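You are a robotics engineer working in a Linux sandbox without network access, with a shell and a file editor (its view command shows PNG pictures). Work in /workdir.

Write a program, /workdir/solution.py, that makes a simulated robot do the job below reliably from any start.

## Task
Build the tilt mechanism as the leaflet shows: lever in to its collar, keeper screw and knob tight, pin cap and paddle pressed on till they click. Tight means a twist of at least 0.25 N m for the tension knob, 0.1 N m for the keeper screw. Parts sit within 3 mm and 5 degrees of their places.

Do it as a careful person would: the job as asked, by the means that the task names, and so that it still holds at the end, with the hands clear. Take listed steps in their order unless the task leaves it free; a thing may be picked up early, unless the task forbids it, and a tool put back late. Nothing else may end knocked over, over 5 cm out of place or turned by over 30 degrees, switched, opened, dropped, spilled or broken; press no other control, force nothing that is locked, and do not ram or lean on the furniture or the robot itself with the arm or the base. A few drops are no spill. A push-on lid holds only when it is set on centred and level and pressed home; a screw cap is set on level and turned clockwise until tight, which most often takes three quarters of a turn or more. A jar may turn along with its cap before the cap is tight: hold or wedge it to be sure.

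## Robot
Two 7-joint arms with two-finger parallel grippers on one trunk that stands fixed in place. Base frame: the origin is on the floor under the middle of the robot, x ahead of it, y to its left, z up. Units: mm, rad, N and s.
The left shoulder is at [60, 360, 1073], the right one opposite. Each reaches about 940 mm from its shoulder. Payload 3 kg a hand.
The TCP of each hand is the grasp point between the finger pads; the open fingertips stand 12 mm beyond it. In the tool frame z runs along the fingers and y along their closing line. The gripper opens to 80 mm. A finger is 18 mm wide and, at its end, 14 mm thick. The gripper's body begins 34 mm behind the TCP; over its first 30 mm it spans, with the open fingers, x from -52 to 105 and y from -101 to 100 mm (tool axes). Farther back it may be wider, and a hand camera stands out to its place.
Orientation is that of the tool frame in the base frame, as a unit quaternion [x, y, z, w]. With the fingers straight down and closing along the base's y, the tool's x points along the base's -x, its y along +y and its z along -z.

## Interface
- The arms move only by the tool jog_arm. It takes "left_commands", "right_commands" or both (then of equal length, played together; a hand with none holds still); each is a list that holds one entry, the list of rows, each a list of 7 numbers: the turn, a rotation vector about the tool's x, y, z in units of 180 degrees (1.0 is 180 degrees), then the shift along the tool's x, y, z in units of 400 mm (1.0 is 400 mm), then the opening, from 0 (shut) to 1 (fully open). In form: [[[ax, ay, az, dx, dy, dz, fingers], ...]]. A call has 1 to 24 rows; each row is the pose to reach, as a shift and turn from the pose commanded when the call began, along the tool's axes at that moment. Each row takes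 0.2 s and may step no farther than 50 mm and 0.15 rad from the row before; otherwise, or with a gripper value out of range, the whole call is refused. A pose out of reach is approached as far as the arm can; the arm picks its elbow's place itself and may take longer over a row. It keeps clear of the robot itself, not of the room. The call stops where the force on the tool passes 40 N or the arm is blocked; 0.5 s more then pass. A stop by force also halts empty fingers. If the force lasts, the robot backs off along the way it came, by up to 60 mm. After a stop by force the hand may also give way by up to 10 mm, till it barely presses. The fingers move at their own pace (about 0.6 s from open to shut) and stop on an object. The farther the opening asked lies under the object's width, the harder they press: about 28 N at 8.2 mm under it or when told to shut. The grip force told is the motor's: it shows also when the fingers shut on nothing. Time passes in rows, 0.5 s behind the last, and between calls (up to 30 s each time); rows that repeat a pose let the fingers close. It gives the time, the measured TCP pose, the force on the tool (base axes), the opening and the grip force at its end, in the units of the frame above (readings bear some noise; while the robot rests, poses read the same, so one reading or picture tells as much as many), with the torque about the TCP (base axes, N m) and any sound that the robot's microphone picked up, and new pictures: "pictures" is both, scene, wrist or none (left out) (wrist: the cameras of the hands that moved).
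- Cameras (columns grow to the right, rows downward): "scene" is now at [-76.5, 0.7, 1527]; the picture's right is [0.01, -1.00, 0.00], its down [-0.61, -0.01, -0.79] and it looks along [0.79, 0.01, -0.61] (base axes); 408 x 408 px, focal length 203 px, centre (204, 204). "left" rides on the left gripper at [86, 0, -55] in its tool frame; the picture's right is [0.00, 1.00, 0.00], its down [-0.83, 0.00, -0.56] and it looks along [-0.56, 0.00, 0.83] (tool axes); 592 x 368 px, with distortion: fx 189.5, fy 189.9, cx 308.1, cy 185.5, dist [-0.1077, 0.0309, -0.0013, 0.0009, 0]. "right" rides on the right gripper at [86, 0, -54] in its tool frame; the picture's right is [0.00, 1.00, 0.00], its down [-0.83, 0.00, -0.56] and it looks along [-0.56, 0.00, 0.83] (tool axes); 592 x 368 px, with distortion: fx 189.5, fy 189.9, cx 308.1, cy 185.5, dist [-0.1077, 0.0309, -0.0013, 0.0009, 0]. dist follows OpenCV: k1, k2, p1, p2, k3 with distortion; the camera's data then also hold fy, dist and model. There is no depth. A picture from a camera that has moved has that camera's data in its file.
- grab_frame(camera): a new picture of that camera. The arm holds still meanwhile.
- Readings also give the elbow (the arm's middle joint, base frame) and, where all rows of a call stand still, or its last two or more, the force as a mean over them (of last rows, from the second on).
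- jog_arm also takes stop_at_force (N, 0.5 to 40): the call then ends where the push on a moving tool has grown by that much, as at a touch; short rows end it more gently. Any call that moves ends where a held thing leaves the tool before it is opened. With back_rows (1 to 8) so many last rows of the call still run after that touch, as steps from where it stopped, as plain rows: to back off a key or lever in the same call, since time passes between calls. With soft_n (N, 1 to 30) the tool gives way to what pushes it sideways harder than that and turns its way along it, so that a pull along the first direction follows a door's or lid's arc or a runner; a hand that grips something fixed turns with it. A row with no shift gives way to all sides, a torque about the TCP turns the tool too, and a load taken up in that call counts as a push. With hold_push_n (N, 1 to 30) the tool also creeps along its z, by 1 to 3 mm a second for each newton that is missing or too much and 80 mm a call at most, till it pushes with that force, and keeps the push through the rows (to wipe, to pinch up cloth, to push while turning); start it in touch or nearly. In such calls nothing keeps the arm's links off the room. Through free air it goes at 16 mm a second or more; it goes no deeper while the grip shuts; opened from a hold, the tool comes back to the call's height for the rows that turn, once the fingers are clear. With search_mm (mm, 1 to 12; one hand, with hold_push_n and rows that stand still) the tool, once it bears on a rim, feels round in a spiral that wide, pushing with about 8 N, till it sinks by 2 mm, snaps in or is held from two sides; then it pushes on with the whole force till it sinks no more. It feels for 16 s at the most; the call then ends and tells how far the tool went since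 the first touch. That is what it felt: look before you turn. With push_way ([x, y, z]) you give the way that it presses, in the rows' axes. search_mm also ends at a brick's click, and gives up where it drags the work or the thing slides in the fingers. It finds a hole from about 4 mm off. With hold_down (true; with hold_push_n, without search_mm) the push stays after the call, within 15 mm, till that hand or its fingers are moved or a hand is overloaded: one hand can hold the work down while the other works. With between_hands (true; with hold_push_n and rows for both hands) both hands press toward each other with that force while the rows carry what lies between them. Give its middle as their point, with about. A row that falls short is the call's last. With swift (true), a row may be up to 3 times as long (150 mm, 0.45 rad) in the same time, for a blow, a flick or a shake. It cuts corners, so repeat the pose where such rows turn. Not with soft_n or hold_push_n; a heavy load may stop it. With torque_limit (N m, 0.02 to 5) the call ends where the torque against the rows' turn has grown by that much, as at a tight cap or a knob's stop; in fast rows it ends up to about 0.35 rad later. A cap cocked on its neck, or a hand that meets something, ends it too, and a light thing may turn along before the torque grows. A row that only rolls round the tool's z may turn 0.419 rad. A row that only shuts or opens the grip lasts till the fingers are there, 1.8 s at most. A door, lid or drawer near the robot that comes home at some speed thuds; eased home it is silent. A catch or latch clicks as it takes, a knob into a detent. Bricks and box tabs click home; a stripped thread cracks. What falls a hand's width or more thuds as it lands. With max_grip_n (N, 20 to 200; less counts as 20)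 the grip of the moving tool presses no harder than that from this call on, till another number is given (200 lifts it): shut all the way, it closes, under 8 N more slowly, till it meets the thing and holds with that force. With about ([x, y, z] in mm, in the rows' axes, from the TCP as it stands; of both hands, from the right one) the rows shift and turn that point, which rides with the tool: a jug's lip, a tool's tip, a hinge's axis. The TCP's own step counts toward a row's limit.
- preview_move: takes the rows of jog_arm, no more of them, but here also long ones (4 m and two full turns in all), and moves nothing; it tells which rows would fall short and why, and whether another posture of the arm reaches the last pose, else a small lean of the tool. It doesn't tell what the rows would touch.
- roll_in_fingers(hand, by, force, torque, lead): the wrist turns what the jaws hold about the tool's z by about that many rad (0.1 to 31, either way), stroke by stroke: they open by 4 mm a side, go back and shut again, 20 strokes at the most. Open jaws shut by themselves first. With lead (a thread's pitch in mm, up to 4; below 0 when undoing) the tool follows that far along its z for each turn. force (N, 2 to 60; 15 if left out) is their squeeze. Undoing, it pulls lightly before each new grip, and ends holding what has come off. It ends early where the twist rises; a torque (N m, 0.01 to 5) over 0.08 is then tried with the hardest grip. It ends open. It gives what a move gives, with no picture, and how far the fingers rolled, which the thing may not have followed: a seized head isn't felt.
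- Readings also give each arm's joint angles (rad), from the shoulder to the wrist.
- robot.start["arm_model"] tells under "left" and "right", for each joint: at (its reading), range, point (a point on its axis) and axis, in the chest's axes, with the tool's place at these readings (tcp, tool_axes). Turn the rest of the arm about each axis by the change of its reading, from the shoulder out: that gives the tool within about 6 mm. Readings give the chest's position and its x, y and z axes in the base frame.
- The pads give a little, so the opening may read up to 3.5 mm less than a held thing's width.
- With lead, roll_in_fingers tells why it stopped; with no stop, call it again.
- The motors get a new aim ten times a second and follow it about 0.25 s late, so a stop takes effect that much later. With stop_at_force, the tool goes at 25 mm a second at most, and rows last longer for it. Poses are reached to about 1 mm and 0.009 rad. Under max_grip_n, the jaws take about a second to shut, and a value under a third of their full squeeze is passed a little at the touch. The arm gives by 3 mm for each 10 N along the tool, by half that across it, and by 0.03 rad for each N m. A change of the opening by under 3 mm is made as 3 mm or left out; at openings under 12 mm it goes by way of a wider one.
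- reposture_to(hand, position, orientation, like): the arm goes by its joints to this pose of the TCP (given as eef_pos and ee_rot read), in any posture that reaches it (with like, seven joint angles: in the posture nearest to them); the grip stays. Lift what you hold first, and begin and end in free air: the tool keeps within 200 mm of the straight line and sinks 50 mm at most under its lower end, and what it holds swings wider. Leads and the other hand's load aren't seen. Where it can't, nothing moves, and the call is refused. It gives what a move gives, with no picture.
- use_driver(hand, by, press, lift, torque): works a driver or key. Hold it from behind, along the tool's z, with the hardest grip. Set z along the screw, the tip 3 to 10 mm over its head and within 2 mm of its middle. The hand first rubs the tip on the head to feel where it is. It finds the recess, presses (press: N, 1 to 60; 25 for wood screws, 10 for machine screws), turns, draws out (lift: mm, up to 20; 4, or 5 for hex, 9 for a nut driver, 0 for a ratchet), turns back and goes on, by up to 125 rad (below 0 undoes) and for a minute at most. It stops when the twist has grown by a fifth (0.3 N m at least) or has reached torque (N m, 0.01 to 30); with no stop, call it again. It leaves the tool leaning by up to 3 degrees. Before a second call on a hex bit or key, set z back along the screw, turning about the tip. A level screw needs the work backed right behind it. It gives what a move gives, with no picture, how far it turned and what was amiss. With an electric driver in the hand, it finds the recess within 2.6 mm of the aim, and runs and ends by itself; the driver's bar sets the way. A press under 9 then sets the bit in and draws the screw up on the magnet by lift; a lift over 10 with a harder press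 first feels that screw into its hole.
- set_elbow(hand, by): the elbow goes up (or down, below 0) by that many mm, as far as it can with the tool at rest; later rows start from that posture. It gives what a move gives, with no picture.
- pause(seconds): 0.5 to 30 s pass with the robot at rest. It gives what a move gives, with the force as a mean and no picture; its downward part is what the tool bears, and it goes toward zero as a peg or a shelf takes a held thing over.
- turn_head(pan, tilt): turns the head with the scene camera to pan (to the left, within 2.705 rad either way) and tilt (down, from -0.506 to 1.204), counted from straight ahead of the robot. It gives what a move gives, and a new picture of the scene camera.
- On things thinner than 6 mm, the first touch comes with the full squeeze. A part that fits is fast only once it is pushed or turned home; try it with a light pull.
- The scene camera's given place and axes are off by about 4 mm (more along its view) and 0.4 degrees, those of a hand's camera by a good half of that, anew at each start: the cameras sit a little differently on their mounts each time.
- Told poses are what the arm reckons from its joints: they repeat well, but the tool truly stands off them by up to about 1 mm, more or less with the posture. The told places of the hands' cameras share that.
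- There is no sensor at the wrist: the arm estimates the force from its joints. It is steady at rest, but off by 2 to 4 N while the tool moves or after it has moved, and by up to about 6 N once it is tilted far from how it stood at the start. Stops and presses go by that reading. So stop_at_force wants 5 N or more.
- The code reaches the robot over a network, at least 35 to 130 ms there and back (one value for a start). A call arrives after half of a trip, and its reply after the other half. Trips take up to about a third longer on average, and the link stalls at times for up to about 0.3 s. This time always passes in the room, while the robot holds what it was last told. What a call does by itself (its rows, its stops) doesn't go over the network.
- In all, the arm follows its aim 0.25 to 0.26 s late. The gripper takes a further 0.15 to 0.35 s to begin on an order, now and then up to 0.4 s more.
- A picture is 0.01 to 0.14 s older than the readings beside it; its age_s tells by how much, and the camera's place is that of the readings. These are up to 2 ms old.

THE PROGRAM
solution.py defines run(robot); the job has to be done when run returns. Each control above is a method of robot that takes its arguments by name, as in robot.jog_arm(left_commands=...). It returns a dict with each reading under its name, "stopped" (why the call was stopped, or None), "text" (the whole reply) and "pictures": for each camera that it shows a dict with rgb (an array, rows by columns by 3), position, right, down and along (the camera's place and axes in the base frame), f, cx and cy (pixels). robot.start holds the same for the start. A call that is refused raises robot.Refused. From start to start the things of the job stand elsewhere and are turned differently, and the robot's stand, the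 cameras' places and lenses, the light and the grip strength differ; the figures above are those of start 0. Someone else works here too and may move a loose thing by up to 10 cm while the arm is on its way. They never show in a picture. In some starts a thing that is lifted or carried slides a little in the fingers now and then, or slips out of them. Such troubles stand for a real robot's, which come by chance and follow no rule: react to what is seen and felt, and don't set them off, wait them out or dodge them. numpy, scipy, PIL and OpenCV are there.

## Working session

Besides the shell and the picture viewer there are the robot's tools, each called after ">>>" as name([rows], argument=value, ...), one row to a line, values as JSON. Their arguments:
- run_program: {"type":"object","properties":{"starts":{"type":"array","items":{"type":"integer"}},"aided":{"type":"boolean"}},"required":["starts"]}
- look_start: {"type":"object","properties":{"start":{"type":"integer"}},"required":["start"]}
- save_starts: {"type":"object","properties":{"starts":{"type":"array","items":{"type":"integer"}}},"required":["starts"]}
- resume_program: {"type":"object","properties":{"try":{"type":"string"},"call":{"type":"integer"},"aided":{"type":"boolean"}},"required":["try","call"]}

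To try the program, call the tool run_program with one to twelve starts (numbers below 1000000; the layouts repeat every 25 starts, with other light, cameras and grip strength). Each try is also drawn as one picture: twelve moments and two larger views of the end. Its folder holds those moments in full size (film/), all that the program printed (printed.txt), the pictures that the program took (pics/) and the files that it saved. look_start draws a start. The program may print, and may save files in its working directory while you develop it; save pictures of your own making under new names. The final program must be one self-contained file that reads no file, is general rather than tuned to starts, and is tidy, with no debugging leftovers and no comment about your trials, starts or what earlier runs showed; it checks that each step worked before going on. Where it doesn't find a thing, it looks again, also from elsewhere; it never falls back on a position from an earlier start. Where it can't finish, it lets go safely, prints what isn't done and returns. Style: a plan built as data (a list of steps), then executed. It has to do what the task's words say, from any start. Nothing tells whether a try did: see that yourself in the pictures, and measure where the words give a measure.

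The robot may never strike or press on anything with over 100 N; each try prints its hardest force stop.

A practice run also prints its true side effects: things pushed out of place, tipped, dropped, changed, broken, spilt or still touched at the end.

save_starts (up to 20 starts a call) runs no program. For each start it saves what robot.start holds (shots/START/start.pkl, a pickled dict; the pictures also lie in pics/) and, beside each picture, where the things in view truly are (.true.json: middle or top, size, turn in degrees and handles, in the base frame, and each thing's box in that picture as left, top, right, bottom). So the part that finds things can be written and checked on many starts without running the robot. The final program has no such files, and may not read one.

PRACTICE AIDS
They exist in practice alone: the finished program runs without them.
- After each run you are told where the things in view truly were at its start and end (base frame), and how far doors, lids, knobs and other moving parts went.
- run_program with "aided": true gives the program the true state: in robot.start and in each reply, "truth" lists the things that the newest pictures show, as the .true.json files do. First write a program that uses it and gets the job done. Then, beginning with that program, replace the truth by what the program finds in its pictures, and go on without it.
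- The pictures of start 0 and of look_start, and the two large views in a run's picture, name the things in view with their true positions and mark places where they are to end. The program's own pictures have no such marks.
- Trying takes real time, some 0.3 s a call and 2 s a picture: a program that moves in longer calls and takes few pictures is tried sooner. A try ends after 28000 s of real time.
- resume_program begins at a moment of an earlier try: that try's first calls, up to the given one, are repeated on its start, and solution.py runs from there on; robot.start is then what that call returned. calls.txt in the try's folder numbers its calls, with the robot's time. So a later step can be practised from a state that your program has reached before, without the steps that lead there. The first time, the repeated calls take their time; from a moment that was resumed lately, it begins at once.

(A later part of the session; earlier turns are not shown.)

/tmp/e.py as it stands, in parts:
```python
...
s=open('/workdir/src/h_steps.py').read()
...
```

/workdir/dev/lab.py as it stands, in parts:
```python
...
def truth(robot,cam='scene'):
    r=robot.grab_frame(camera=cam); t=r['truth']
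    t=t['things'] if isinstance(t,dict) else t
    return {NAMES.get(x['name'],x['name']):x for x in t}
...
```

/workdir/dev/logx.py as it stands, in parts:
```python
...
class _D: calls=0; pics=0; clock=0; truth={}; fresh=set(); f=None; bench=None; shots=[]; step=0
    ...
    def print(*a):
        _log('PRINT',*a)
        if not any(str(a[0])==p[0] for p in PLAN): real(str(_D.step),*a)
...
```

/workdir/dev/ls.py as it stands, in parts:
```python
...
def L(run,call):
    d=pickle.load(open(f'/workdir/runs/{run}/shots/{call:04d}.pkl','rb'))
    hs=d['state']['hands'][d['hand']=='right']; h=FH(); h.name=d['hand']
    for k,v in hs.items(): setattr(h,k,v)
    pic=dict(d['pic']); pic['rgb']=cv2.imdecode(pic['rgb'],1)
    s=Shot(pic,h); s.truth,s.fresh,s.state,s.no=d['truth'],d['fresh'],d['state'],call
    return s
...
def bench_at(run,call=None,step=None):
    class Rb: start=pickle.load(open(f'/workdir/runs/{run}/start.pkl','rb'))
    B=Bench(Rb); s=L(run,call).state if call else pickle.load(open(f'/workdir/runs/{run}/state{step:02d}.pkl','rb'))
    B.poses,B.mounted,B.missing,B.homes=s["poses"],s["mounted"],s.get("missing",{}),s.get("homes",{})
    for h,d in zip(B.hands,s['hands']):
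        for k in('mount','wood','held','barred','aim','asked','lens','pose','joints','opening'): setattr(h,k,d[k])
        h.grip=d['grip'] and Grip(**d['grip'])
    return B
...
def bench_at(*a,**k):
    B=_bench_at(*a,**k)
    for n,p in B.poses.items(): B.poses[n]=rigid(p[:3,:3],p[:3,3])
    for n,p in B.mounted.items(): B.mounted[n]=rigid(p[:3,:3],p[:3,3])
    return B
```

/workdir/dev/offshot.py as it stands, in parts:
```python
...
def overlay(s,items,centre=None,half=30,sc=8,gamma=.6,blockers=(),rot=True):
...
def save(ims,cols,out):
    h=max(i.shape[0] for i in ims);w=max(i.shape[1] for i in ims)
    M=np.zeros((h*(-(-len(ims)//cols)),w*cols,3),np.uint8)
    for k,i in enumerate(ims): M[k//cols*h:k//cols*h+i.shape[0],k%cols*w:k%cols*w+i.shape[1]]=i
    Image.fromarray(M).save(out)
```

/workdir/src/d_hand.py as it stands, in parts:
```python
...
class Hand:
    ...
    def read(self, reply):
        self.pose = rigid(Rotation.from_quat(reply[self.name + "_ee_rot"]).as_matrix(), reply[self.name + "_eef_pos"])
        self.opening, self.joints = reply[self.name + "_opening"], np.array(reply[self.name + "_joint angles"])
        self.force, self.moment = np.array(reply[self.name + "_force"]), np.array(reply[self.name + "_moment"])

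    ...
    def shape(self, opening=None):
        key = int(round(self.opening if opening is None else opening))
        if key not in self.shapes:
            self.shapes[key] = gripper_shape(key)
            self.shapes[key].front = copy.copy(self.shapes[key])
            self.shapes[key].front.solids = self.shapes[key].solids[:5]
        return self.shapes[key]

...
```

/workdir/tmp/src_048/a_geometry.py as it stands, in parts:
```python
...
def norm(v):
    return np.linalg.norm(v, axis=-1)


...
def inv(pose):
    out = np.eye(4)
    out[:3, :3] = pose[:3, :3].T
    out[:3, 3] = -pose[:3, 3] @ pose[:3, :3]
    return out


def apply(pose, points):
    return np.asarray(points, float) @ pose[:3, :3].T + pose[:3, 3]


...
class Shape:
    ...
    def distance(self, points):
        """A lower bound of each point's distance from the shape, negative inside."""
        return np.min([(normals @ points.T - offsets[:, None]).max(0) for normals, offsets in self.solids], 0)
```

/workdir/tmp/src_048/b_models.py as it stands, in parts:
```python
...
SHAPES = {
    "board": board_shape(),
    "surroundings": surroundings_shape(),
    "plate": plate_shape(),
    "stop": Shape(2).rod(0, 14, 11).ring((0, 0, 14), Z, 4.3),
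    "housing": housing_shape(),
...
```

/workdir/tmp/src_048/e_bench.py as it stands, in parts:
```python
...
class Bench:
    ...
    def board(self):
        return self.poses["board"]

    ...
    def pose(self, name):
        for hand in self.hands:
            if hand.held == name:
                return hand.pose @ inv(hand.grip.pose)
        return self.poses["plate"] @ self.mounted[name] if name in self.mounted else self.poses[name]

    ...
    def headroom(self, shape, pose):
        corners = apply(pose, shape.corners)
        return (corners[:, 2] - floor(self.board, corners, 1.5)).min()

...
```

```bash
cd /workdir; cat src/b_models.py; cat dev/ls.py; cat dev/logx.py; cat dev/lg.sh; ls runs/048_start43 | head -40
```

```text
def plate_shape():
    """x runs toward the stud, y to the side of the pin's head, z up from the foot."""
    s = Shape(4).box((-125, 125), (-88, 88), (0, 18)).box((-112.5, 112.5), (-58.4, 45.1), (18, 20.8), edges=False)
    half = [(83.7, 45.1), (83.7, 80.3), (112.5, 80.3), (112.5, -80.3), (83.7, -80.3), (83.7, -58.4)]
    s.loop([(x, y, 20.5) for x, y in half + [(-x, y) for x, y in half[::-1]]])
    for side in (1, -1):
        s.prism([(-98.2, 20.5), (39.7, 20.5), (39.7, 32), (21.7, 65), (-62.5, 65), (-98.2, 28)],
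                *sorted((30.2 * side, 33 * side)), axes=(0, 2, 1))
        for y in (30.2 * side, 33 * side):
            s.ring((PIVOT[0], y, PIVOT[1]), Y, 4.6).ring((LEVER_HOLE[0], y, LEVER_HOLE[1]), Y, 4.3)
        s.ring((98.4, 67.2 * side, 23), Z, 6.6).ring((-98.4, 67.2 * side, 23), Z, 6.6)
    s.rod(20.5, 31.3, 3.1, at=(PEG, 0)).rod(20.5, 82, 3.8, at=(STUD, 0))
    for y in ((-57.6, -54.2), (-36.8, -33.3)):
        s.box((-87.3, -63.4), y, (55.7, 58))
    return s.box((-87.3, -63.4), (-57.6, -33.3), (20.5, 55.7)).ring((*SCREW_HOLE, 55.7), Z, 2.7)


def housing_shape():
    s = Shape(3).box((-75, 8.4), (-28.8, 28.8), (0, 50.7)).box((8.4, 74.8), (-24.4, 24.4), (0, 3.6))
    s.rod(50.7, 77.2, 19.5, at=(SOCKET, 0)).ring((SOCKET, 0, 77.2), Z, 15.2).ring((51.2, 0, 5.5), Z, 10.3)
    for y in (-28.8, 28.8):
        s.ring((-9.4, y, 22.3), Y, 4.3).ring((-61.5, y, 31), Y, 4.3)
    return s


def keeper_shape():
    s = Shape(2).box((-26.2, -0.9), (-7.6, 7.6), (18, 40.3)).box((-0.9, 25.9), (-7.6, 7.6), (18, 20.5))
    s.box((-26.2, -18.5), (-7.6, 7.6), (0, 18)).box((-9.2, -0.9), (-7.6, 7.6), (0, 18))
    return s.ring((15.9, 0, 20.5), Z, 3)


def paddle_shape():
    outline = [(-9, 24), (9, 24), (21.3, 41), (21.3, 70.5), (15, 77), (-15, 77), (-21.3, 70.5), (-21.3, 41)]
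    return Shape(3).prism(outline, -7.7, 7.7, axes=(1, 2, 0)).rod(0, 24, 7.5)


def gripper_shape(opening):
    """In the tool's frame; all but the fingers is drawn a little too large."""
    s = Shape().prism([(-21, -32), (21, -32), (34, -72), (34, -122), (-34, -122), (-34, -72)], -106, 106, (0, 2, 1), False)
    for side in (1, -1):
        y = lambda d: side * (opening / 2 + d)
        s.box((-9.2, 9.2), sorted((y(0), y(14))), (-5, 12.4), False)
        s.prism([(y(8), -5), (y(14), -5), (y(26), -24), (y(26), -34), (y(10), -34)], -10.5, 10.5, (1, 2, 0), False)
    s.box((-55, -25), (-27, 27), (-86, -34), False).box((20, 78), (-83, -20), (-150, -103), False)
    s.prism([(73, -56), (93, -42), (117, -66), (100, -86), (30, -104), (30, -83)], -22, 22, (0, 2, 1), False)
    return s.rod(-290, -100, 50, edges=False)


def board_shape():
    """The parts board with its cradles and its label; z is 0 on its top."""
    s = Shape(10).loop([(-175, -450, 0), (175, -450, 0), (175, 450, 0), (-175, 450, 0)])
    for x, half, places, top in ((-134, 10, (295, 340), 15), (-139, 10, (-110, -265), 15),
                                 (-78, 21, (-155,), 30), (-78, 31, (-248, -316), 30)):
        for y in places:
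            s.box((x - half, x + half), (y - 6, y + 6), (0, top), False)
    s.box((-155, -125), (-395, -365), (0, 16), False).rod(0, 7, 10, at=(-5, 325), edges=False)
    return s.box((-174, -154), (314, 444), (-2, -1), False)


def surroundings_shape():
    """The room that the leaflet and the cloth take up behind the board."""
    s = Shape().prism([(190, -9), (400, -9), (400, 300), (365, 300)], -230, 230, (0, 2, 1), False)
    return s.box((60, 300), (480, 700), (-9, 80), False)


def pad_marks(opening):
    """The edges between the dark pads and the fingers, as the hand's own camera sees them."""
    s = Shape(1.5)
    for side in (1, -1):
        inner, outer = side * (opening / 2 + 2), side * (opening / 2 + 9)
        s.line((9.6, inner, 8), (9.6, outer, 8)).line((9.6, outer, 7), (9.6, outer, -4.8))
        s.line((8.6, outer, -5.85), (-8.6, outer, -5.85)).line((-9.6, outer - side, -5.85), (-9.6, inner + side, -5.85))
    return s


# Places on the plate and in the housing.
PEG, STUD, SOCKET = -20.3, 65.4, -35.5
PIVOT, LEVER_HOLE, SCREW_HOLE = (5.8, 43), (-46.2, 52), (-75.3, -45.5)

# Round parts have their z along their axis and their origin at the end that goes in first.
SHAPES = {
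    "board": board_shape(),
    "surroundings": surroundings_shape(),
    "plate": plate_shape(),
    "stop": Shape(2).rod(0, 14, 11).ring((0, 0, 14), Z, 4.3),
    "housing": housing_shape(),
    "pin": Shape(2).turned((0, 2.3), (4, 3.9), (78, 3.9), (78, 7.9), (91.5, 7.9)),
    "cap": Shape(1.5).turned((0, 8.4), (15.2, 8.4), (16.7, 7)),
    "spring": Shape(2.5).rod(0, 39.2, 17).ring((0, 0, 39.2), Z, 13.1),
    "sleeve": Shape(3).rod(0, 37, 23).ring((0, 0, 37), Z, 18.5),
    "washer": Shape(2).rod(0, 4.8, 17.1).ring((0, 0, 4.8), Z, 5.3),
    "knob": Shape(3).turned((0, 16), (4, 16), (4, 24.3), (9, 26.7), (37, 26.7), (42, 24.3)),
    "lever": Shape(3).turned((0, 2.4), (5, 3.8), (74, 3.8), (74, 8.7), (77.3, 8.7), (77.3, 3.8), (220, 3.8)),
    "keeper": keeper_shape(),
    "screw": Shape(1).turned((0, 2.35), (11.7, 2.35), (11.7, 4.8), (14.5, 4.8), (15.6, 3.7)),
    "paddle": paddle_shape(),
    "gas lift": Shape(4).turned((0, 12), (25, 13.9), (85, 13.9), (85, 24.4), (200, 24.4)),
    "screwdriver": Shape(3).turned((0, 1.2), (4, 2.3), (103.5, 2.3), (103.5, 10.3), (107.5, 12.7), (126.5, 12.5), (152, 16),
                                   (195.5, 16.8), (204, 10)).ring((0, 0, 126.5), Z, 12.6).ring((0, 0, 191.5), Z, 16.8),
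}

SHAPES["screwdriver"].corners[:, 0] *= 0.8  # its handle is flatter than it is wide

SEATS = {
    "stop": shift(PEG, 0, 21),
    "housing": shift(14.8, 0, 21),
    "pin": frame(Y, (PIVOT[0], -45, PIVOT[1])),
    "cap": frame(-Y, (PIVOT[0], -33.3, PIVOT[1])),
    "spring": shift(STUD, 0, 25),
    "sleeve": shift(STUD, 0, 25),
    "washer": shift(STUD, 0, 65),
    "knob": shift(STUD, 0, 70),
    "lever": frame(-Y, (LEVER_HOLE[0], 41, LEVER_HOLE[1])),
    "keeper": shift(SCREW_HOLE[0] + 15.9, SCREW_HOLE[1], 37.7) @ turn(Z, 180),
    "screw": shift(*SCREW_HOLE, 46.5),
    "paddle": frame(-Y, (LEVER_HOLE[0], -157.3, LEVER_HOLE[1])),
    "gas lift": shift(14.8 + SOCKET, 0, 72),
}

BOARD, TABLE = 749.0, 740.0
WORK = shift(-55, 55, 0) @ turn(Z, -10)  # here the plate has all its feet on the board, and both hands reach all round it
"""exec(open('dev/ls.py').read()): L(run,call) -> Shot with .truth .state ; bench_at(run,call)"""
exec(open('/workdir/dev/base.py').read())
from PIL import Image
class FH:
    shapes={}; shape=Hand.shape
def L(run,call):
    d=pickle.load(open(f'/workdir/runs/{run}/shots/{call:04d}.pkl','rb'))
    hs=d['state']['hands'][d['hand']=='right']; h=FH(); h.name=d['hand']
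    for k,v in hs.items(): setattr(h,k,v)
    pic=dict(d['pic']); pic['rgb']=cv2.imdecode(pic['rgb'],1)
    s=Shot(pic,h); s.truth,s.fresh,s.state,s.no=d['truth'],d['fresh'],d['state'],call
    return s
def calls(run): return [int(f[-8:-4]) for f in sorted(glob.glob(f'/workdir/runs/{run}/shots/*.pkl'))]
def bench_at(run,call=None,step=None):
    class Rb: start=pickle.load(open(f'/workdir/runs/{run}/start.pkl','rb'))
    B=Bench(Rb); s=L(run,call).state if call else pickle.load(open(f'/workdir/runs/{run}/state{step:02d}.pkl','rb'))
    B.poses,B.mounted,B.missing,B.homes=s["poses"],s["mounted"],s.get("missing",{}),s.get("homes",{})
    for h,d in zip(B.hands,s['hands']):
        for k in('mount','wood','held','barred','aim','asked','lens','pose','joints','opening'): setattr(h,k,d[k])
        h.grip=d['grip'] and Grip(**d['grip'])
    return B
def TC(s,n): return np.array(s.truth[n]['centre'],float)
exec(open('/workdir/dev/offshot.py').read().split('def overlay')[1].join(['def overlay','']))
_bench_at=bench_at
def bench_at(*a,**k):
    B=_bench_at(*a,**k)
    for n,p in B.poses.items(): B.poses[n]=rigid(p[:3,:3],p[:3,3])
    for n,p in B.mounted.items(): B.mounted[n]=rigid(p[:3,:3],p[:3,3])
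    return B


# ================================================================ DEV LOGGER (not part of the final program)
import pickle, os, json, time, traceback, sys
_NAMES={'mechanism plate':'plate','rubber stop':'stop','rocker housing':'housing','pivot pin':'pin','tension spring':'spring','spring sleeve':'sleeve','spring washer':'washer','height lever':'lever','lever keeper':'keeper','short gas lift':'gas lift','pin cap':'cap','tension knob':'knob','height paddle':'paddle','cross screwdriver':'screwdriver','keeper screw':'screw'}
class _D: calls=0; pics=0; clock=0; truth={}; fresh=set(); f=None; bench=None; shots=[]; step=0
def _log(*a):
    if _D.f is None: _D.f=open('log.txt','a',buffering=1)
    _D.f.write('%4d %6.1f '%(_D.calls,_D.clock)+' '.join(str(x) for x in a)+'\n')
def _r(v,n=1): return np.round(np.asarray(v,float),n).tolist()
def _where(): return '>'.join(f.name for f in traceback.extract_stack()[:-2] if not f.name.startswith(('_','<')) and f.name not in('run','attempt','call','rows','line','main','wrapper'))[-70:]
def _err(name,pose):
    t=_D.truth.get(name)
    if t is None: return 'notruth'
    e=apply(pose,SHAPES[name].middle)-np.array(t['centre'])
    s='err%s'%_r(e)
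    if name in('plate','housing','keeper'): s+=' dyaw %.1f'%((heading(pose)-t['yaw']-(-90 if name=='keeper' else 90)+180)%360-180)
    return s+(' tilt %.0f'%t.get('tilt',0))+('' if name in _D.fresh else ' STALE')
def _rel(name):
    t,p=_D.truth.get(name),_D.truth.get('plate')
    if not t or not p: return ''
    P=shift(p['centre'][0],p['centre'][1],749)@turn(Z,p['yaw']+90)
    return 'true-in-plate %s want %s'%(_r(apply(inv(P),t['centre'])),_r(apply(SEATS[name],SHAPES[name].middle)) if name in SEATS else '')
_call=Hand.call
def _call2(self,control,**a):
    try: reply=_call(self,control,**a)
    finally: _D.calls+=1
    _D.clock=reply.get('clock',0)
    opts={k:(len(v[0]) if k.endswith('commands') else v) for k,v in a.items()}
    extra=[l for l in reply['text'].splitlines() if l.startswith('heard')] if control=='jog_arm' else [l for l in reply['text'].splitlines() if not l.startswith(('left_','right_','chest','head ','clock'))]
    _log(self.name[0],control[:4],str(opts).replace('_commands','').replace("'",'').replace('stop_at_force','saf'),'p',_r(self.pose[:3,3]),'z',_r(self.pose[:3,2],2),'F',_r(self.force),*(['M %.2f'%self.moment[2]] if 'hold_push_n' in a else []),'op %.1f'%self.opening,
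         'q',_r(self.joints,1),'STOP:'+str(reply['stopped']) if reply['stopped'] else '',extra or '',_where())
    return reply
Hand.call=_call2
_track=Hand.track
def _track2(self,poses,stopped):
    _track(self,poses,stopped)
    if apart(poses[0],poses[-1])>.01:
        with open('track.txt','a') as f: f.write(json.dumps([_D.calls,self.name,bool(stopped),self.held,_r((poses[-1]-poses[-2])[:3,3],2),_r((self.pose-poses[-1])[:3,3],2),_r(rotvec(self.pose@inv(poses[-1])),2),_r(self.force),_r(self.doubt,2),round(apart(poses[0],poses[-1]),1)])+'\n')
Hand.track=_track2
def _look(self):
    reply=self.robot.grab_frame(camera=self.name); _D.calls+=1; _D.pics+=1; _D.clock=reply.get('clock',_D.clock)
    _D.fresh=set()
    for x in reply.get('truth') or []:
        n=_NAMES.get(x['name'],x['name']); _D.truth[n]=x; _D.fresh.add(n)
    pic=reply['pictures'][self.name]; self.pose=camera_pose(pic)@inv(self.lens); shot=Shot(pic,self); shot.no=_D.calls; B=_D.bench
    os.makedirs('shots',exist_ok=True)
    pickle.dump(dict(pic={**pic,'rgb':cv2.imencode('.png',np.asarray(pic['rgb'],np.uint8))[1]},hand=self.name,truth=dict(_D.truth),fresh=_D.fresh,state=_state(B)),open('shots/%04d.pkl'%_D.calls,'wb'))
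    _log(self.name[0],'LOOK',_where())
    return shot
Hand.look=_look
def _state(B):
    return dict(poses=dict(B.poses),mounted=dict(B.mounted),missing=dict(B.missing),watcher=B.watcher and B.watcher.name,homes=dict(B.homes),screw_tight=B.screw_tight,calls=_D.calls,step=_D.step,truth=dict(_D.truth),
        hands=[dict(mount=h.mount,wood=h.wood,held=h.held,grip=h.grip and dict(vars(h.grip)),sounds=list(h.sounds),barred=list(h.barred),aim=h.aim,asked=h.asked,doubt=h.doubt.copy(),move=h.move and (dict(vars(h.move.grip)),h.move.source),lens=h.lens,pose=h.pose,joints=h.joints,opening=h.opening) for h in B.hands])
_fit=fit
def fit(shape,pose,shots,slack,*a,**k):
    f=_fit(shape,pose,shots,slack,*a,**k); who=sys._getframe(1).f_code.co_name
    if who not in('examine','<listcomp>','find_board'):
        n=next(n for n,s in SHAPES.items() if s is shape)
        _log('  FIT',who,n,'shots',[getattr(s,'no',0) for s in shots],'sup %.2f n %d'%(f.support,f.count),'moved',_r(apply(f.pose,shape.middle)-apply(pose,shape.middle)),'turned',_r(rotvec(f.pose@inv(pose))),_err(n,f.pose))
    return f
_exam=Evidence.examine
def _exam2(self,name,pose):
    f=_exam(self,name,pose)
    if sys._getframe(1).f_code.co_name=='confirm': _log('  EXAM',name,'sup %.2f n %d'%(f.support,f.count),_err(name,f.pose))
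    return f
Evidence.examine=_exam2
_search=Evidence.search
def _search2(self,name,*a,**k):
    t=time.process_time(); fits=_search(self,name,*a,**k)
    _log('  SEARCH',name,' | '.join('%.2f %s'%(f.support,_err(name,f.pose)) for f in distinct(name,fits)[:3]),'cpu %.1f'%(time.process_time()-t))
    return fits
Evidence.search=_search2
_confirm=confirm
def confirm(B,name,pose):
    ok=_confirm(B,name,pose); _log('  CONFIRM',name,ok,_err(name,B.poses[name]) if ok else '', 'z',_r(B.poses[name][:3,2],2) if ok else ''); return ok
_pick=pick
def pick(B,m):
    _log('  PICK',m.name,m.hand.name,'grip',PARTS[m.name].grips.index(m.grip) if m.grip in PARTS[m.name].grips else 'S','w %.0f'%m.grip.width,'lean %.0f'%angle((m.source@m.grip.pose)[:3,2],-Z),'cost %.1f'%m.cost,'to',_r(m.target.pose[:3,3])); return _pick(B,m)
_seat=check_seat
def check_seat(B,h,name):
    try: return _seat(B,h,name)
    finally: _log('  SEAT',name,name in B.mounted,_rel(name))
_insert=insert
def insert(B,h,spin):
    name=h.held
    try: return _insert(B,h,spin)
    finally: _log('  INSERTED',name,name in B.mounted,'in seat frame',_r((inv(B.seat(name))@h.pose@inv(h.grip.pose))[:3,3]))
_seated=seated
def seated(B,name,shots):
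    p=_seated(B,name,shots); _log('  SEATED',name,p is not None,[s.no for s in shots],_rel(name)); return p
_stroke=stroke
def stroke(B,h,nudge):
    r=_stroke(B,h,nudge); t=_D.truth['screw']
    _log('  STROKE height %.1f'%r[0],r[1],'stray',_r(r[2][:2]),'screw',t['centre'],t['yaw'],'op %.1f'%h.opening); return r
_ftip=find_tip
def find_tip(shot,length):
    t=_ftip(shot,length); _log('  TIP',None if t is None else _r(t),'op %.1f'%shot.opening); return t
_load=check_load
def check_load(B,h,shot):
    before=B.pose(h.held); _load(B,h,shot); _log('  LOAD',h.held,'moved',_r((B.pose(h.held)-before)[:3,3]),_err(h.held,B.pose(h.held)))
_cal=calibrate
def calibrate(h,*a):
    p=_cal(h,*a); _log('  MOUNT',h.name,_r(h.mount,2),'' if p is None else _err('plate',p)); return p
_tinit=Trouble.__init__
def _tinit2(self,*a): _tinit(self,*a); _log('TROUBLE',*a,_where())
Trouble.__init__=_tinit2
_carry=attempt
def attempt(B,action,*a):
    _D.bench=B; k=next((i for i,p in enumerate(PLAN) if p[1] is action and p[2:]==a),-1)
    _log('==== STEP',k,action.__name__,*(a if k>=0 else ()),'cpu %.0f'%time.process_time())
    if k>=0:
        _D.step=k
        if not os.path.exists('state%02d.pkl'%k): pickle.dump(_state(B),open('state%02d.pkl'%k,'wb'))
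    if _D.step>_CFG.get('until',99): raise SystemExit
    return _carry(B,action,*a)
_CFG=json.load(open('/workdir/tmp/cfg.json')) if os.path.exists('/workdir/tmp/cfg.json') else {}
_binit=Bench.__init__
def _binit2(B,robot):
    if 'state' in _CFG:
        first=pickle.load(open(_CFG['start'],'rb'))
        for k in('arm_model','pictures'): robot.start[k]=first[k]
    else: pickle.dump({k:robot.start[k] for k in robot.start},open('start.pkl','wb'))
    _binit(B,robot); _D.bench=B
    for x in robot.start.get('truth') or []: _D.truth[_NAMES.get(x['name'],x['name'])]=x
    if 'state' in _CFG:
        s=pickle.load(open(_CFG['state'],'rb')); _D.calls=s['calls']; _D.truth=s['truth']
        B.poses,B.mounted,B.missing,B.homes=s["poses"],s["mounted"],s.get("missing",{}),s.get("homes",{}); B.screw_tight=s.get("screw_tight",False); B.watcher=s['watcher'] and getattr(B,s['watcher'])
        for h,d in zip(B.hands,s['hands']):
            for k in('mount','wood','held','sounds','barred','aim','asked','lens','doubt'): setattr(h,k,d[k])
            h.move=d['move'] and Move(0,h,h.held,Grip(**d['move'][0]),d['move'][1],None)
            h.grip=d['grip'] and Grip(**d['grip'])
Bench.__init__=_binit2
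_run=run
def run(robot):
    global print
    real=print
    if 'choices' in _CFG:
        r=robot.start; pic=next(iter(r['pictures'].values()))
        _CFG.update(min(_CFG['choices'],key=lambda c:min(norm(np.array(a)-(r.get(h+'_eef_pos') or [0,0,0])) for a,h in zip(c['at'],('left','right'))) if 'left_eef_pos' not in r else norm(np.array(c['at'][0])-r['left_eef_pos'])+norm(np.array(c['at'][1])-r['right_eef_pos'])))
    def print(*a):
        _log('PRINT',*a)
        if not any(str(a[0])==p[0] for p in PLAN): real(str(_D.step),*a)
    if 'state' in _CFG:
        k=pickle.load(open(_CFG['state'],'rb'))['step']
        PLAN[:k]=[('skip',lambda b:None)]*k
    try: _run(robot)
    except SystemExit: real('until')
    except Exception:
        _log('CRASH',traceback.format_exc()); real('CRASH',traceback.format_exc()[-400:])
    _log('END cpu %.0f'%time.process_time())
#!/bin/sh
# lg.sh RUN [from call] [to call] : compact log
awk -v a=${2:-0} -v b=${3:-99999} '$1>=a && $1<=b' /workdir/runs/$1/log.txt | sed 's/ q \[[^]]*\]//; s/jog_ //; s/{left: /{/; s/{right: /{/; s/the force on the tool changed by as much as was asked; the commanded pose now lies on the row.s line, as far along as the tool got/TOUCH/; s/stopped in row/row/; s/ (left hand)//; s/ (right hand)//; s/-0\.0,/0,/g; s/0\.0,/0,/g; s/, /,/g; s/  */ /g' | awk '{n=split($NF,p,">"); if(n>3){$NF=p[n-2]">"p[n-1]">"p[n]} print}' | cut -c1-${W:-230}
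calls.txt
film
film.png
log.txt
pics
printed.txt
shots
solution.py
start.pkl
state00.pkl
state01.pkl
state02.pkl
state03.pkl
state04.pkl
state05.pkl
state06.pkl
state15.pkl
state18.pkl
track.txt
```

```bash
cd /workdir; grep -an "STEP 6\|PICK cap\|TROUBLE\|CONFIRM cap" runs/048_start43/log.txt | head -30; grep -a "STROKE\|TIP" runs/057_start52/log.txt | cut -c1-150
```

```text
227: 135  262.0 ==== STEP 6 press_on cap cpu 35
239: 144  280.2   CONFIRM cap True err[0.3, 0.3, 0.4] tilt 0 z [0.0, -0.0, 1.0]
240: 144  280.2   PICK cap right grip 0 w 17 lean 28 cost 3.6 to [704.7, 20.7, 792.0]
248: 150  294.6 TROUBLE the right hand did not get hold of the cap press_on>bring>fetch>pick>pick
252: 150  294.6 ==== STEP 6 press_on cap cpu 37
265: 159  311.6   CONFIRM cap True err[0.2, -0.2, 0.4] tilt 0 z [-0.0, -0.0, 1.0]
266: 159  311.6   PICK cap right grip 0 w 17 lean 28 cost 6.7 to [704.9, 20.5, 792.0]
274: 165  325.8 TROUBLE the right hand did not get hold of the cap press_on>bring>fetch>pick>pick
278: 165  325.8 ==== STEP 6 press_on cap cpu 38
290: 174  344.1   CONFIRM cap True err[0.0, 0.1, 0.4] tilt 0 z [-0.0, 0.0, 1.0]
291: 174  344.1   PICK cap right grip 0 w 17 lean 28 cost 9.6 to [704.6, 20.7, 792.0]
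299: 180  358.7 TROUBLE the right hand did not get hold of the cap press_on>bring>fetch>pick>pick
303: 180  358.7 ==== STEP 6 press_on cap cpu 39
315: 189  375.5   CONFIRM cap True err[0.4, 0.6, 0.4] tilt 0 z [0.0, -0.0, 1.0]
316: 189  375.5   PICK cap right grip 0 w 17 lean 28 cost 12.7 to [704.9, 20.9, 792.0]
324: 195  389.3 TROUBLE the right hand did not get hold of the cap press_on>bring>fetch>pick>pick
328: 195  389.3 ==== STEP 6 press_on cap cpu 40
340: 204  406.4   CONFIRM cap True err[0.3, -0.1, 0.4] tilt 0 z [-0.0, 0.0, 1.0]
341: 204  406.4   PICK cap right grip 0 w 17 lean 28 cost 15.7 to [704.8, 20.8, 792.0]
349: 210  420.6 TROUBLE the right hand did not get hold of the cap press_on>bring>fetch>pick>pick
 415  947.9   TIP [-4.0, 1.5, 185.8] op 28.4
 426  970.3   TIP [3.0, -0.5, 176.0] op 29.2
 437 1000.0   STROKE height 3.0 False stray [-0.3, -0.7] screw [630.0, 121.0, 810.0] -101.0 op 29.2
 446 1026.9   STROKE height 2.4 False stray [-0.2, -0.6] screw [631.0, 121.0, 809.0] -18.0 op 29.2
 455 1051.6   STROKE height 1.6 False stray [-0.3, -0.6] screw [631.0, 121.0, 808.0] 74.0 op 29.2
 464 1080.0   STROKE height 0.7 False stray [-0.5, -0.7] screw [631.0, 120.0, 807.0] 164.0 op 29.2
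 473 1105.8   STROKE height -0.1 False stray [-0.6, -0.6] screw [631.0, 120.0, 807.0] -110.0 op 29.2
 482 1133.5   STROKE height 6.5 False stray [-1.9, -1.3] screw [631.0, 120.0, 806.0] -22.0 op 28.8
 487 1147.0   TIP [0.2, -1.8, 186.5] op 28.4
 498 1168.9   TIP [3.8, 0.2, 176.3] op 29.2
 509 1199.1   STROKE height -1.2 False stray [-1.1, -1.0] screw [631.0, 120.0, 805.0] 69.0 op 29.2
 520 1229.9   STROKE height -2.0 True stray [-1.4, -1.0] screw [631.0, 120.0, 804.0] 153.0 op 29.2
```

```bash
cd /workdir; W=260 sh dev/lg.sh 048_start43 144 151; cat dev/offshot.py; ls runs/048_start43/shots | tr '\n' ' '
```

```text
144 280.2 r LOOK confirm>views>view
 144 280.2 EXAM cap sup 0.52 n 134 err[0.3,0.3,0.6] tilt 0
 144 280.2 CONFIRM cap True err[0.3,0.3,0.4] tilt 0 z [0,0,1.0]
 144 280.2 PICK cap right grip 0 w 17 lean 28 cost 3.6 to [704.7,20.7,792.0]
145 282.5 r {3} p [751.0,-113.1,813.1] z [0,0,-1.0] F [0,-0.6,0.8] op 28.8 pick>travel>fingers
146 287.7 r {23} p [740.2,-112.4,815.9] z [-0.4,0.24,-0.88] F [-0.9,-1.4,1.9] op 28.8 pick>travel>follow
147 287.7 r LOOK fetch>pick>pick
 147 287.7 FIT refit cap shots [147] sup 0.70 n 67 moved [-1.0,-0.4,-0.0] turned [0,0,0.0] err[-0.7,-0.1,0.3] tilt 0
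148 290.7 r {10,saf: 6} p [740.4,-112.8,780.2] z [-0.39,0.24,-0.89] F [0,-0.7,3.0] op 28.8 STOP:row 10: TOUCH pick>pick>feel
149 292.1 r {8,saf: 6} p [740.3,-111.9,779.0] z [-0.39,0.23,-0.89] F [-0.8,0.3,5.5] op 28.8 STOP:row 4: TOUCH pick>pick>feel
150 294.6 r {10,saf: 12} p [739.6,-113.0,828.3] z [-0.4,0.24,-0.88] F [0.5,-1.8,0.6] op 28.8 pick>pick>feel
150 294.6 TROUBLE the right hand did not get hold of the cap fetch>pick>pick
 150 294.6 PRINT trouble: the right hand did not get hold of the cap
 150 294.6 PRINT press the pin cap on
 150 294.6 ==== STEP -1 resume cpu 37
 150 294.6 ==== STEP 6 press_on cap cpu 37
151 300.3 r {24} p [660.3,46.2,928.0] z [-0.01,0.01,-1.0] F [0.2,-0.7,1.4] op 28.8 view>travel>follow
"""load saved pictures as Shots: exec after off.py"""
from PIL import Image, ImageDraw
class FakeHand:
    shapes={}
    shape=Hand.shape
def loadshot(path,mount=None,opening=80):
    path=path.replace('.png','').replace('.json','')
    d=json.load(open(path+'.json')); d['rgb']=np.array(Image.open(path+'.png').convert('RGB'))
    h=FakeHand(); h.mount=np.zeros(6) if mount is None else mount; h.opening=opening
    c=shift(d['position']); c[:3,:3]=Rotation.from_matrix(np.column_stack([d['right'],d['down'],d['along']])).as_matrix()
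    lens=shift(86,0,-54.5); lens[:3,:3]=Rotation.from_matrix(np.array([[0,1,0],[-.829,0,-.559],[-.559,0,.829]]).T).as_matrix()
    h.pose=c@inv(lens)
    return Shot(d,h)
def overlay(s,items,centre=None,half=30,sc=8,gamma=.6,blockers=(),rot=True):
    if centre is None: x0=y0=0; H,W=s.rgb.shape[:2]
    else:
        c=s.project(np.array([centre],float))[0]; x0,y0=int(c[0])-half,int(c[1])-half; H=W=2*half
    M=np.array([[sc,0,-(x0-.5)*sc-.5],[0,sc,-(y0-.5)*sc-.5]],float)
    im=cv2.warpAffine((255*(s.rgb/255)**gamma).astype(np.uint8),M,(int(W*sc),int(H*sc)),flags=cv2.INTER_CUBIC)
    for k,(sh,p) in enumerate(items):
        _,px,_=s.outline(sh,p,blockers)
        for q in np.clip(np.nan_to_num(px@M[:,:2].T+M[:,2]),-9999,9999): cv2.circle(im,(int(round(q[0])),int(round(q[1]))),1 if sc>3 else 0,[(0,255,0),(255,0,255),(0,255,255),(255,255,0)][k%4],-1)
    return im[::-1,::-1].copy() if rot else im
def save(ims,cols,out):
    h=max(i.shape[0] for i in ims);w=max(i.shape[1] for i in ims)
    M=np.zeros((h*(-(-len(ims)//cols)),w*cols,3),np.uint8)
    for k,i in enumerate(ims): M[k//cols*h:k//cols*h+i.shape[0],k%cols*w:k%cols*w+i.shape[1]]=i
    Image.fromarray(M).save(out)
0001.pkl 0003.pkl 0005.pkl 0007.pkl 0009.pkl 0011.pkl 0013.pkl 0015.pkl 0017.pkl 0019.pkl 0022.pkl 0024.pkl 0027.pkl 0033.pkl 0039.pkl 0042.pkl 0044.pkl 0046.pkl 0048.pkl 0051.pkl 0053.pkl 0055.pkl 0057.pkl 0060.pkl 0062.pkl 0065.pkl 0072.pkl 0081.pkl 0083.pkl 0085.pkl 0088.pkl 0097.pkl 0106.pkl 0109.pkl 0111.pkl 0115.pkl 0123.pkl 0135.pkl 0139.pkl 0142.pkl 0144.pkl 0147.pkl 0154.pkl 0157.pkl 0159.pkl 0162.pkl 0169.pkl 0172.pkl 0174.pkl 0177.pkl 0184.pkl 0187.pkl 0189.pkl 0192.pkl 0199.pkl 0202.pkl 0204.pkl 0207.pkl 
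```

```bash
cd /workdir; mv tmp/cfg.json tmp/cfg_old.json; export OMP_NUM_THREADS=1; cat dev/base.py | head -20; cat > /tmp/a.py <<'E'
exec(open('/workdir/dev/ls.py').read())
R='048_start43'
B=bench_at(R,147); s=L(R,147); h=B.right
tool=h.pose.copy(); tool[:3,3]=[740.3,-112.5,779.5]
for n,p in B.poses.items():
    d=h.shape(28.8).distance(apply(inv(tool),apply(p,SHAPES[n].cloud)))
    if d.min()<60:
        pts=apply(p,SHAPES[n].cloud); i=d.argmin()
        t=s.truth.get(n)
        print(n,round(d.min(),1),pts[i].round(),apply(inv(tool),pts[i]).round(),'middle',apply(p,SHAPES[n].middle).round(),t and (t['centre'],t.get('size'),t['yaw']))
print(B.board[:3,3], B.headroom(h.shape(28.8),tool))
for n,t in s.truth.items():
    if norm(np.array(t['centre'])-tool[:3,3])<250: print(n,t['centre'],t.get('size'),t['yaw'])
save([overlay(L(R,c),[(SHAPES[n],p) for n,p in B.poses.items() if n not in('surroundings',)],sc=1.6,rot=False) for c in(142,147)],2,'/tmp/o.png')
E
python3 /tmp/a.py
```

```text
"""offline helpers: exec(open('dev/base.py').read())"""
import glob,json,pickle,os,re,time,sys
exec(''.join(open(f).read() for f in sorted(glob.glob('/workdir/src/*.py'))))
np.set_printoptions(precision=1,suppress=True,linewidth=170)
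NAMES={'mechanism plate':'plate','rubber stop':'stop','rocker housing':'housing','pivot pin':'pin','tension spring':'spring','spring sleeve':'sleeve','spring washer':'washer','height lever':'lever','lever keeper':'keeper','short gas lift':'gas lift','pin cap':'cap','tension knob':'knob','height paddle':'paddle','cross screwdriver':'screwdriver','keeper screw':'screw'}
def offtruth(st):
    t={}
    for f in glob.glob(f'/workdir/shots/{st}/pics/*.true.json'):
        for x in json.load(open(f))['things']: t[NAMES.get(x['name'],x['name'])]=x
    for f in glob.glob(f'/workdir/runs/026_start{st}/survey.pkl'):
        for d in pickle.load(open(f,'rb')):
            for x in d['truth'] or []: t[NAMES.get(x['name'],x['name'])]=x
    return t
def world(st,seed=0):
    t=offtruth(st); rng=np.random.default_rng(st+100*seed)
    board=shift(t['pin']['centre'][0]+134,t['pin']['centre'][1]-321,749)
    W={'board':board,'surroundings':board}
    for n,x in t.items():
        if n not in PARTS: continue
        c=np.array(x['centre'],float); fl=shift(c[0],c[1],float(floor(board,c)))
board 19.2 [ 713. -242.  779.] [ 37. 125. -20.] middle [676.  25. 763.] None
surroundings 59.8 [ 954. -151.  747.] [196. -76. -66.] middle [991. 235. 895.] None
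gas lift 10.9 [ 702. -226.  791.] [ 16. 117. -22.] middle [ 683. -241.  776.] ([681.0, -240.0, 777.0], [50.0, 49.0, 200.0], 0.0)
paddle 46.4 [ 771. -210.  757.] [ 78.  68. -16.] middle [ 763. -248.  757.] ([763.0, -249.0, 757.0], [16.0, 44.0, 78.0], 88.0)
lever 57.9 [ 624. -143.  762.] [-67.  85.  55.] middle [ 620. -190.  763.] ([621.0, -190.0, 763.0], [18.0, 18.0, 220.0], 180.0)
plate 28.3 [813. -54. 767.] [ 35. -87.  -4.] middle [705.  54. 790.] ([705.0, 54.0, 790.0], [176.0, 250.0, 82.0], -100.0)
cap 5.9 [ 737. -120.  760.] [10.  9. 16.] middle [ 740. -113.  757.] ([740.0, -113.0, 757.0], [17.0, 17.0, 17.0], -9.0)
[760.5   0.3 749. ] 15.084528214027955
plate [705.0, 54.0, 790.0] [176.0, 250.0, 82.0] -100.0
stop [685.0, 58.0, 777.0] [22.0, 21.0, 14.0] -95.0
housing [720.0, 52.0, 808.0] [58.0, 150.0, 77.0] -101.0
pin [711.0, 54.0, 791.0] [16.0, 16.0, 92.0] -10.0
lever [621.0, -190.0, 763.0] [18.0, 18.0, 220.0] 180.0
gas lift [681.0, -240.0, 777.0] [50.0, 49.0, 200.0] 0.0
cap [740.0, -113.0, 757.0] [17.0, 17.0, 17.0] -9.0
paddle [763.0, -249.0, 757.0] [16.0, 44.0, 78.0] 88.0
screwdriver [835.0, -250.0, 764.0] [204.0, 34.0, 31.0] -90.0
mechanism parts board [760.0, 0.0, 757.0] [900.0, 350.0, 34.0] -90.0
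```

View /tmp/o.png

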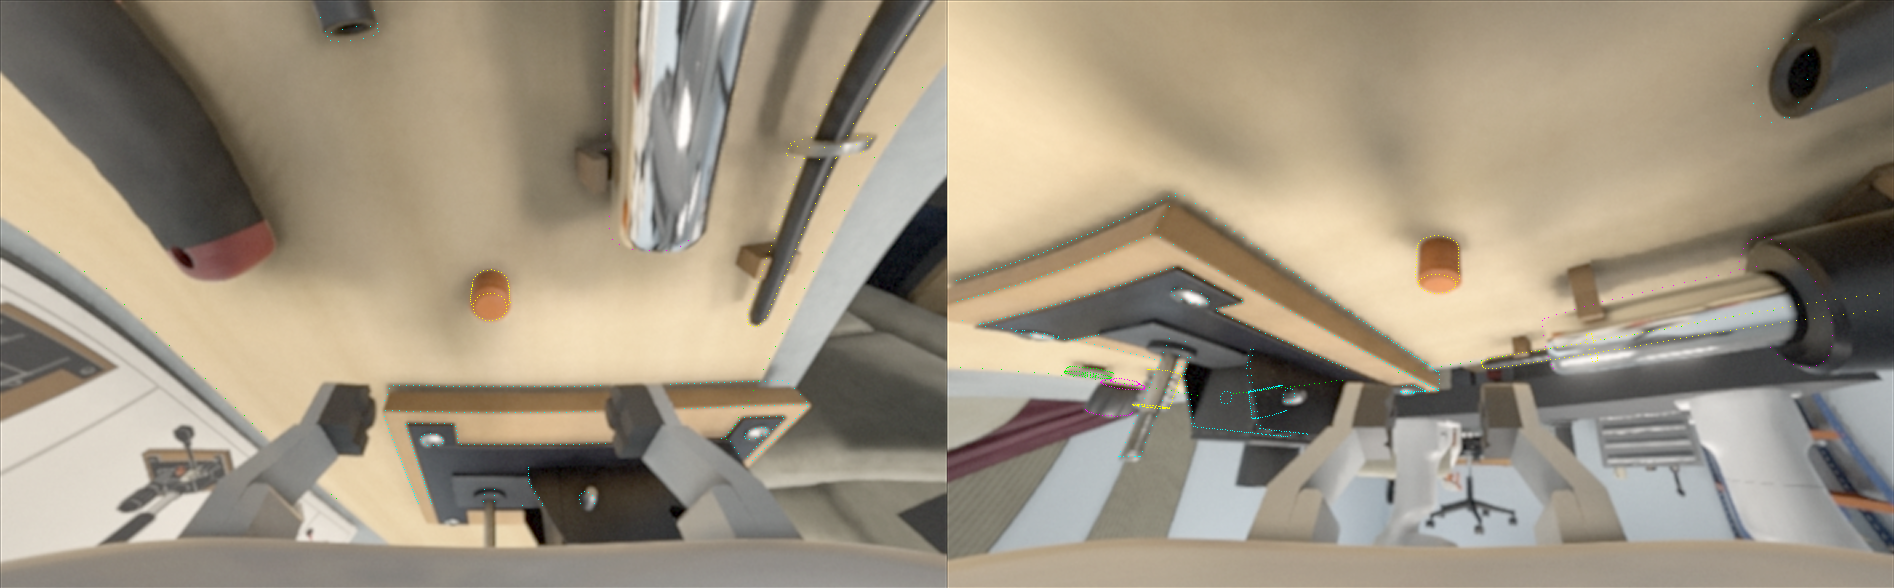

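```bash
cd /workdir; grep -a "SEARCH" runs/048_start43/log.txt | cut -c1-200 | head -20; for r in runs/048_start* runs/038_start*; do echo $r $(grep -a "SEARCH screwdriver" $r/log.txt | head -1 | cut -c30-170); done
```

```text
  20   20.6   SEARCH plate 0.45 err[1.8, 0.3, -0.1] dyaw 0.1 tilt 0 | 0.15 err[-83.3, 0.0, 0.6] dyaw 0.1 tilt 0 | 0.07 err[-65.1, 54.1, -0.4] dyaw 88.3 tilt 0 cpu 1.3
  20   20.6   SEARCH gas lift 0.39 err[1.1, -0.6, -0.8] tilt 90 | 0.11 err[57.6, 483.1, -3.5] tilt 90 | 0.09 err[52.4, 427.2, -3.6] tilt 90 cpu 1.5
  20   20.6   SEARCH housing 0.59 err[1.6, 0.8, -0.2] dyaw -0.1 tilt 0 | 0.31 err[67.5, 1.9, 0.9] dyaw -179.7 tilt 0 | 0.14 err[-50.1, 0.3, 0.3] dyaw -0.4 tilt 0 cpu 1.4
  20   20.6   SEARCH screwdriver 0.12 err[-77.5, 708.1, -14.3] tilt 0 | 0.11 err[-189.3, 705.8, -14.2] tilt 0 | 0.07 err[-81.7, 57.7, -5.3] tilt 0 cpu 1.6
  20   20.6   SEARCH paddle 0.44 err[-0.4, 0.8, -0.4] tilt 90 | 0.21 err[-55.9, 707.0, -1.5] tilt 90 | 0.20 err[16.1, -19.1, -0.4] tilt 90 cpu 0.7
  20   20.6   SEARCH lever 0.69 err[-0.7, -0.5, 0.5] tilt 90 cpu 0.3
  20   20.6   SEARCH pin 0.45 err[0.6, 0.6, 0.1] tilt 90 cpu 0.3
  20   20.6   SEARCH washer 0.52 err[1.3, 1.0, 0.4] tilt 0 cpu 0.3
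  20   20.6   SEARCH stop 0.77 err[1.5, 1.1, -0.4] tilt 0 | 0.26 err[39.5, -583.9, 0.1] tilt 0 | 0.25 err[49.3, -508.5, 0.0] tilt 0 cpu 0.7
  20   20.6   SEARCH cap 0.49 err[-0.5, -0.2, 0.7] tilt 0 cpu 0.7
  20   20.6   SEARCH keeper 0.46 err[0.2, 0.3, 0.1] dyaw -0.8 tilt 0 | 0.20 err[-132.0, 874.4, -9.7] dyaw 26.5 tilt 0 | 0.14 err[11.2, 205.1, 0.2] dyaw -136.6 tilt 0 cpu 1.2
  20   20.6   SEARCH sleeve 0.34 err[-0.8, -0.3, -2.6] tilt 16 | 0.24 err[136.1, 18.2, 3.5] tilt 16 | 0.17 err[121.4, 189.3, 2.5] tilt 16 cpu 0.9
  20   20.6   SEARCH spring 0.63 err[1.2, 0.7, -0.6] tilt 0 | 0.16 err[-12.3, 185.1, -9.3] tilt 0 | 0.15 err[11.5, 176.4, -4.4] tilt 0 cpu 0.9
  20   20.6   SEARCH knob 0.32 err[-0.0, 1.4, 0.3] tilt 20 | 0.11 err[130.4, -661.9, 4.9] tilt 20 cpu 2.6
  20   20.6   SEARCH screw 0.44 err[-0.0, -0.7, 0.2] tilt 76 | 0.35 err[157.5, 73.3, 0.2] tilt 76 | 0.26 err[118.0, 13.8, 3.8] tilt 76 cpu 3.4
  20   20.6   SEARCH screwdriver 0.12 err[-77.5, 708.1, -14.3] tilt 0 | 0.11 err[-189.3, 705.8, -14.2] tilt 0 | 0.05 err[-101.5, 763.0, -14.3] tilt 0 cpu 1.6
  20   20.6   SEARCH knob 0.32 err[-0.0, 1.4, 0.3] tilt 20 | 0.11 err[130.4, -661.9, 4.9] tilt 20 cpu 2.4
 159  311.6   SEARCH cap 0.38 err[0.2, -0.2, 0.6] tilt 0 cpu 0.1
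runs/048_start37 ver 0.49 err[2.1, -0.2, -5.2] tilt 0 | 0.10 err[-51.5, 688.0, -5.2] tilt 0 | 0.05 err[-51.7, -60.6, -5.2] tilt 0 cpu 1.7
runs/048_start38 ver 0.09 err[-60.5, -56.0, -5.3] tilt 0 | 0.07 err[-41.9, 606.8, -5.3] tilt 0 | 0.07 err[37.7, 671.9, -5.2] tilt 0 cpu 1.6
runs/048_start39 ver 0.09 err[-61.3, -59.1, -5.4] tilt 0 | 0.07 err[-82.5, 57.9, -5.2] tilt 0 | 0.06 err[-158.4, 710.4, -14.3] tilt 0 cpu 1.7
runs/048_start40 ver 0.49 err[1.5, -1.1, -5.0] tilt 0 | 0.08 err[-83.0, 56.8, -5.2] tilt 0 | 0.07 err[-31.4, 677.0, -5.2] tilt 0 cpu 1.6
runs/048_start41 ver 0.51 err[1.8, -1.2, -5.1] tilt 0 | 0.10 err[-80.1, 53.9, -5.2] tilt 0 | 0.08 err[69.3, 602.6, -5.3] tilt 0 cpu 1.7
runs/048_start42 ver 0.08 err[-149.1, 679.7, -5.3] tilt 0 | 0.07 err[-82.4, 59.7, -5.3] tilt 0 | 0.05 err[-60.3, -60.3, -5.3] tilt 0 cpu 1.6
runs/048_start43 ver 0.12 err[-77.5, 708.1, -14.3] tilt 0 | 0.11 err[-189.3, 705.8, -14.2] tilt 0 | 0.07 err[-81.7, 57.7, -5.3] tilt 0 cpu 1.6
runs/048_start44 ver 0.48 err[0.4, -0.3, -5.0] tilt 0 | 0.10 err[-53.2, -58.8, -5.3] tilt 0 | 0.06 err[-113.1, 762.1, -14.3] tilt 0 cpu 1.6
runs/048_start52 ver 0.58 err[0.1, 0.1, -5.0] tilt 0 | 0.08 err[-82.1, 51.3, -5.2] tilt 0 | 0.06 err[-1.3, 110.4, -5.2] tilt 0 cpu 1.6
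runs/048_start53 ver 0.54 err[1.2, -0.3, -4.9] tilt 0 | 0.13 err[-0.3, 103.8, -5.3] tilt 0 | 0.07 err[-81.7, 58.9, -5.2] tilt 0 cpu 1.8
runs/048_start54 ver 0.51 err[2.9, -0.6, -5.1] tilt 0 | 0.08 err[-52.2, -57.6, -5.3] tilt 0 | 0.07 err[-8.1, 109.5, -5.2] tilt 0 cpu 1.7
runs/048_start59 ver 0.57 err[0.9, -1.3, -4.9] tilt 0 | 0.12 err[-8.8, 105.7, -5.2] tilt 0 | 0.08 err[10.7, 689.1, -5.3] tilt 0 cpu 1.6
runs/038_start25 ver 0.39 err[2.4, -1.0, -5.1] tilt 0 | 0.07 err[-56.8, -62.1, -5.3] tilt 0 | 0.06 err[-88.1, 669.7, -5.3] tilt 0 cpu 1.7
runs/038_start26 ver 0.48 err[1.1, -0.2, -5.0] tilt 0 | 0.07 err[11.3, 110.5, -5.3] tilt 0 | 0.06 err[-104.5, -51.1, -5.2] tilt 0 cpu 1.7
runs/038_start27 ver 0.51 err[1.9, -1.5, -5.3] tilt 0 | 0.08 err[-81.6, 53.3, -5.3] tilt 0 | 0.07 err[-52.4, -59.9, -5.3] tilt 0 cpu 1.6
runs/038_start28 ver 0.50 err[0.3, -1.3, -5.3] tilt 0 | 0.08 err[87.0, 703.0, -14.2] tilt 0 | 0.06 err[-59.4, -61.1, -5.3] tilt 0 cpu 1.7
runs/038_start29 ver 0.55 err[1.4, -1.5, -5.1] tilt 0 | 0.09 err[-54.0, -61.5, -5.3] tilt 0 | 0.06 err[-11.4, 109.0, -5.3] tilt 0 cpu 1.6
runs/038_start30 ver 0.09 err[-62.2, -57.5, -5.4] tilt 0 | 0.07 err[-80.8, 59.1, -5.3] tilt 0 | 0.06 err[-125.5, 690.6, -5.3] tilt 0 cpu 1.7
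runs/038_start31 ver 0.50 err[1.4, 0.2, -5.0] tilt 0 | 0.07 err[-56.0, -60.1, -5.3] tilt 0 | 0.07 err[-83.0, 56.3, -5.2] tilt 0 cpu 1.7
runs/038_start32 ver 0.47 err[1.9, -2.1, -5.1] tilt 0 | 0.07 err[-24.1, 632.6, -5.3] tilt 0 | 0.07 err[-80.8, 51.5, -5.2] tilt 0 cpu 1.7
runs/038_start33 ver 0.55 err[0.6, -0.0, -5.0] tilt 0 | 0.16 err[-1.5, 109.2, -5.1] tilt 0 | 0.08 err[-82.6, 55.9, -5.3] tilt 0 cpu 1.6
runs/038_start34 ver 0.46 err[2.2, -0.2, -4.8] tilt 0 | 0.11 err[9.2, 689.3, -5.3] tilt 0 | 0.07 err[-67.2, 611.8, -5.2] tilt 0 cpu 1.8
runs/038_start35 ver 0.10 err[-133.9, 664.4, -5.1] tilt 0 | 0.09 err[-58.4, -62.3, -5.4] tilt 0 | 0.07 err[-24.0, 675.4, -5.3] tilt 0 cpu 1.8
runs/038_start36 ver 0.45 err[1.0, -0.2, -5.1] tilt 0 | 0.10 err[-60.1, -61.5, -5.4] tilt 0 | 0.07 err[70.1, 630.7, -5.2] tilt 0 cpu 1.7
```

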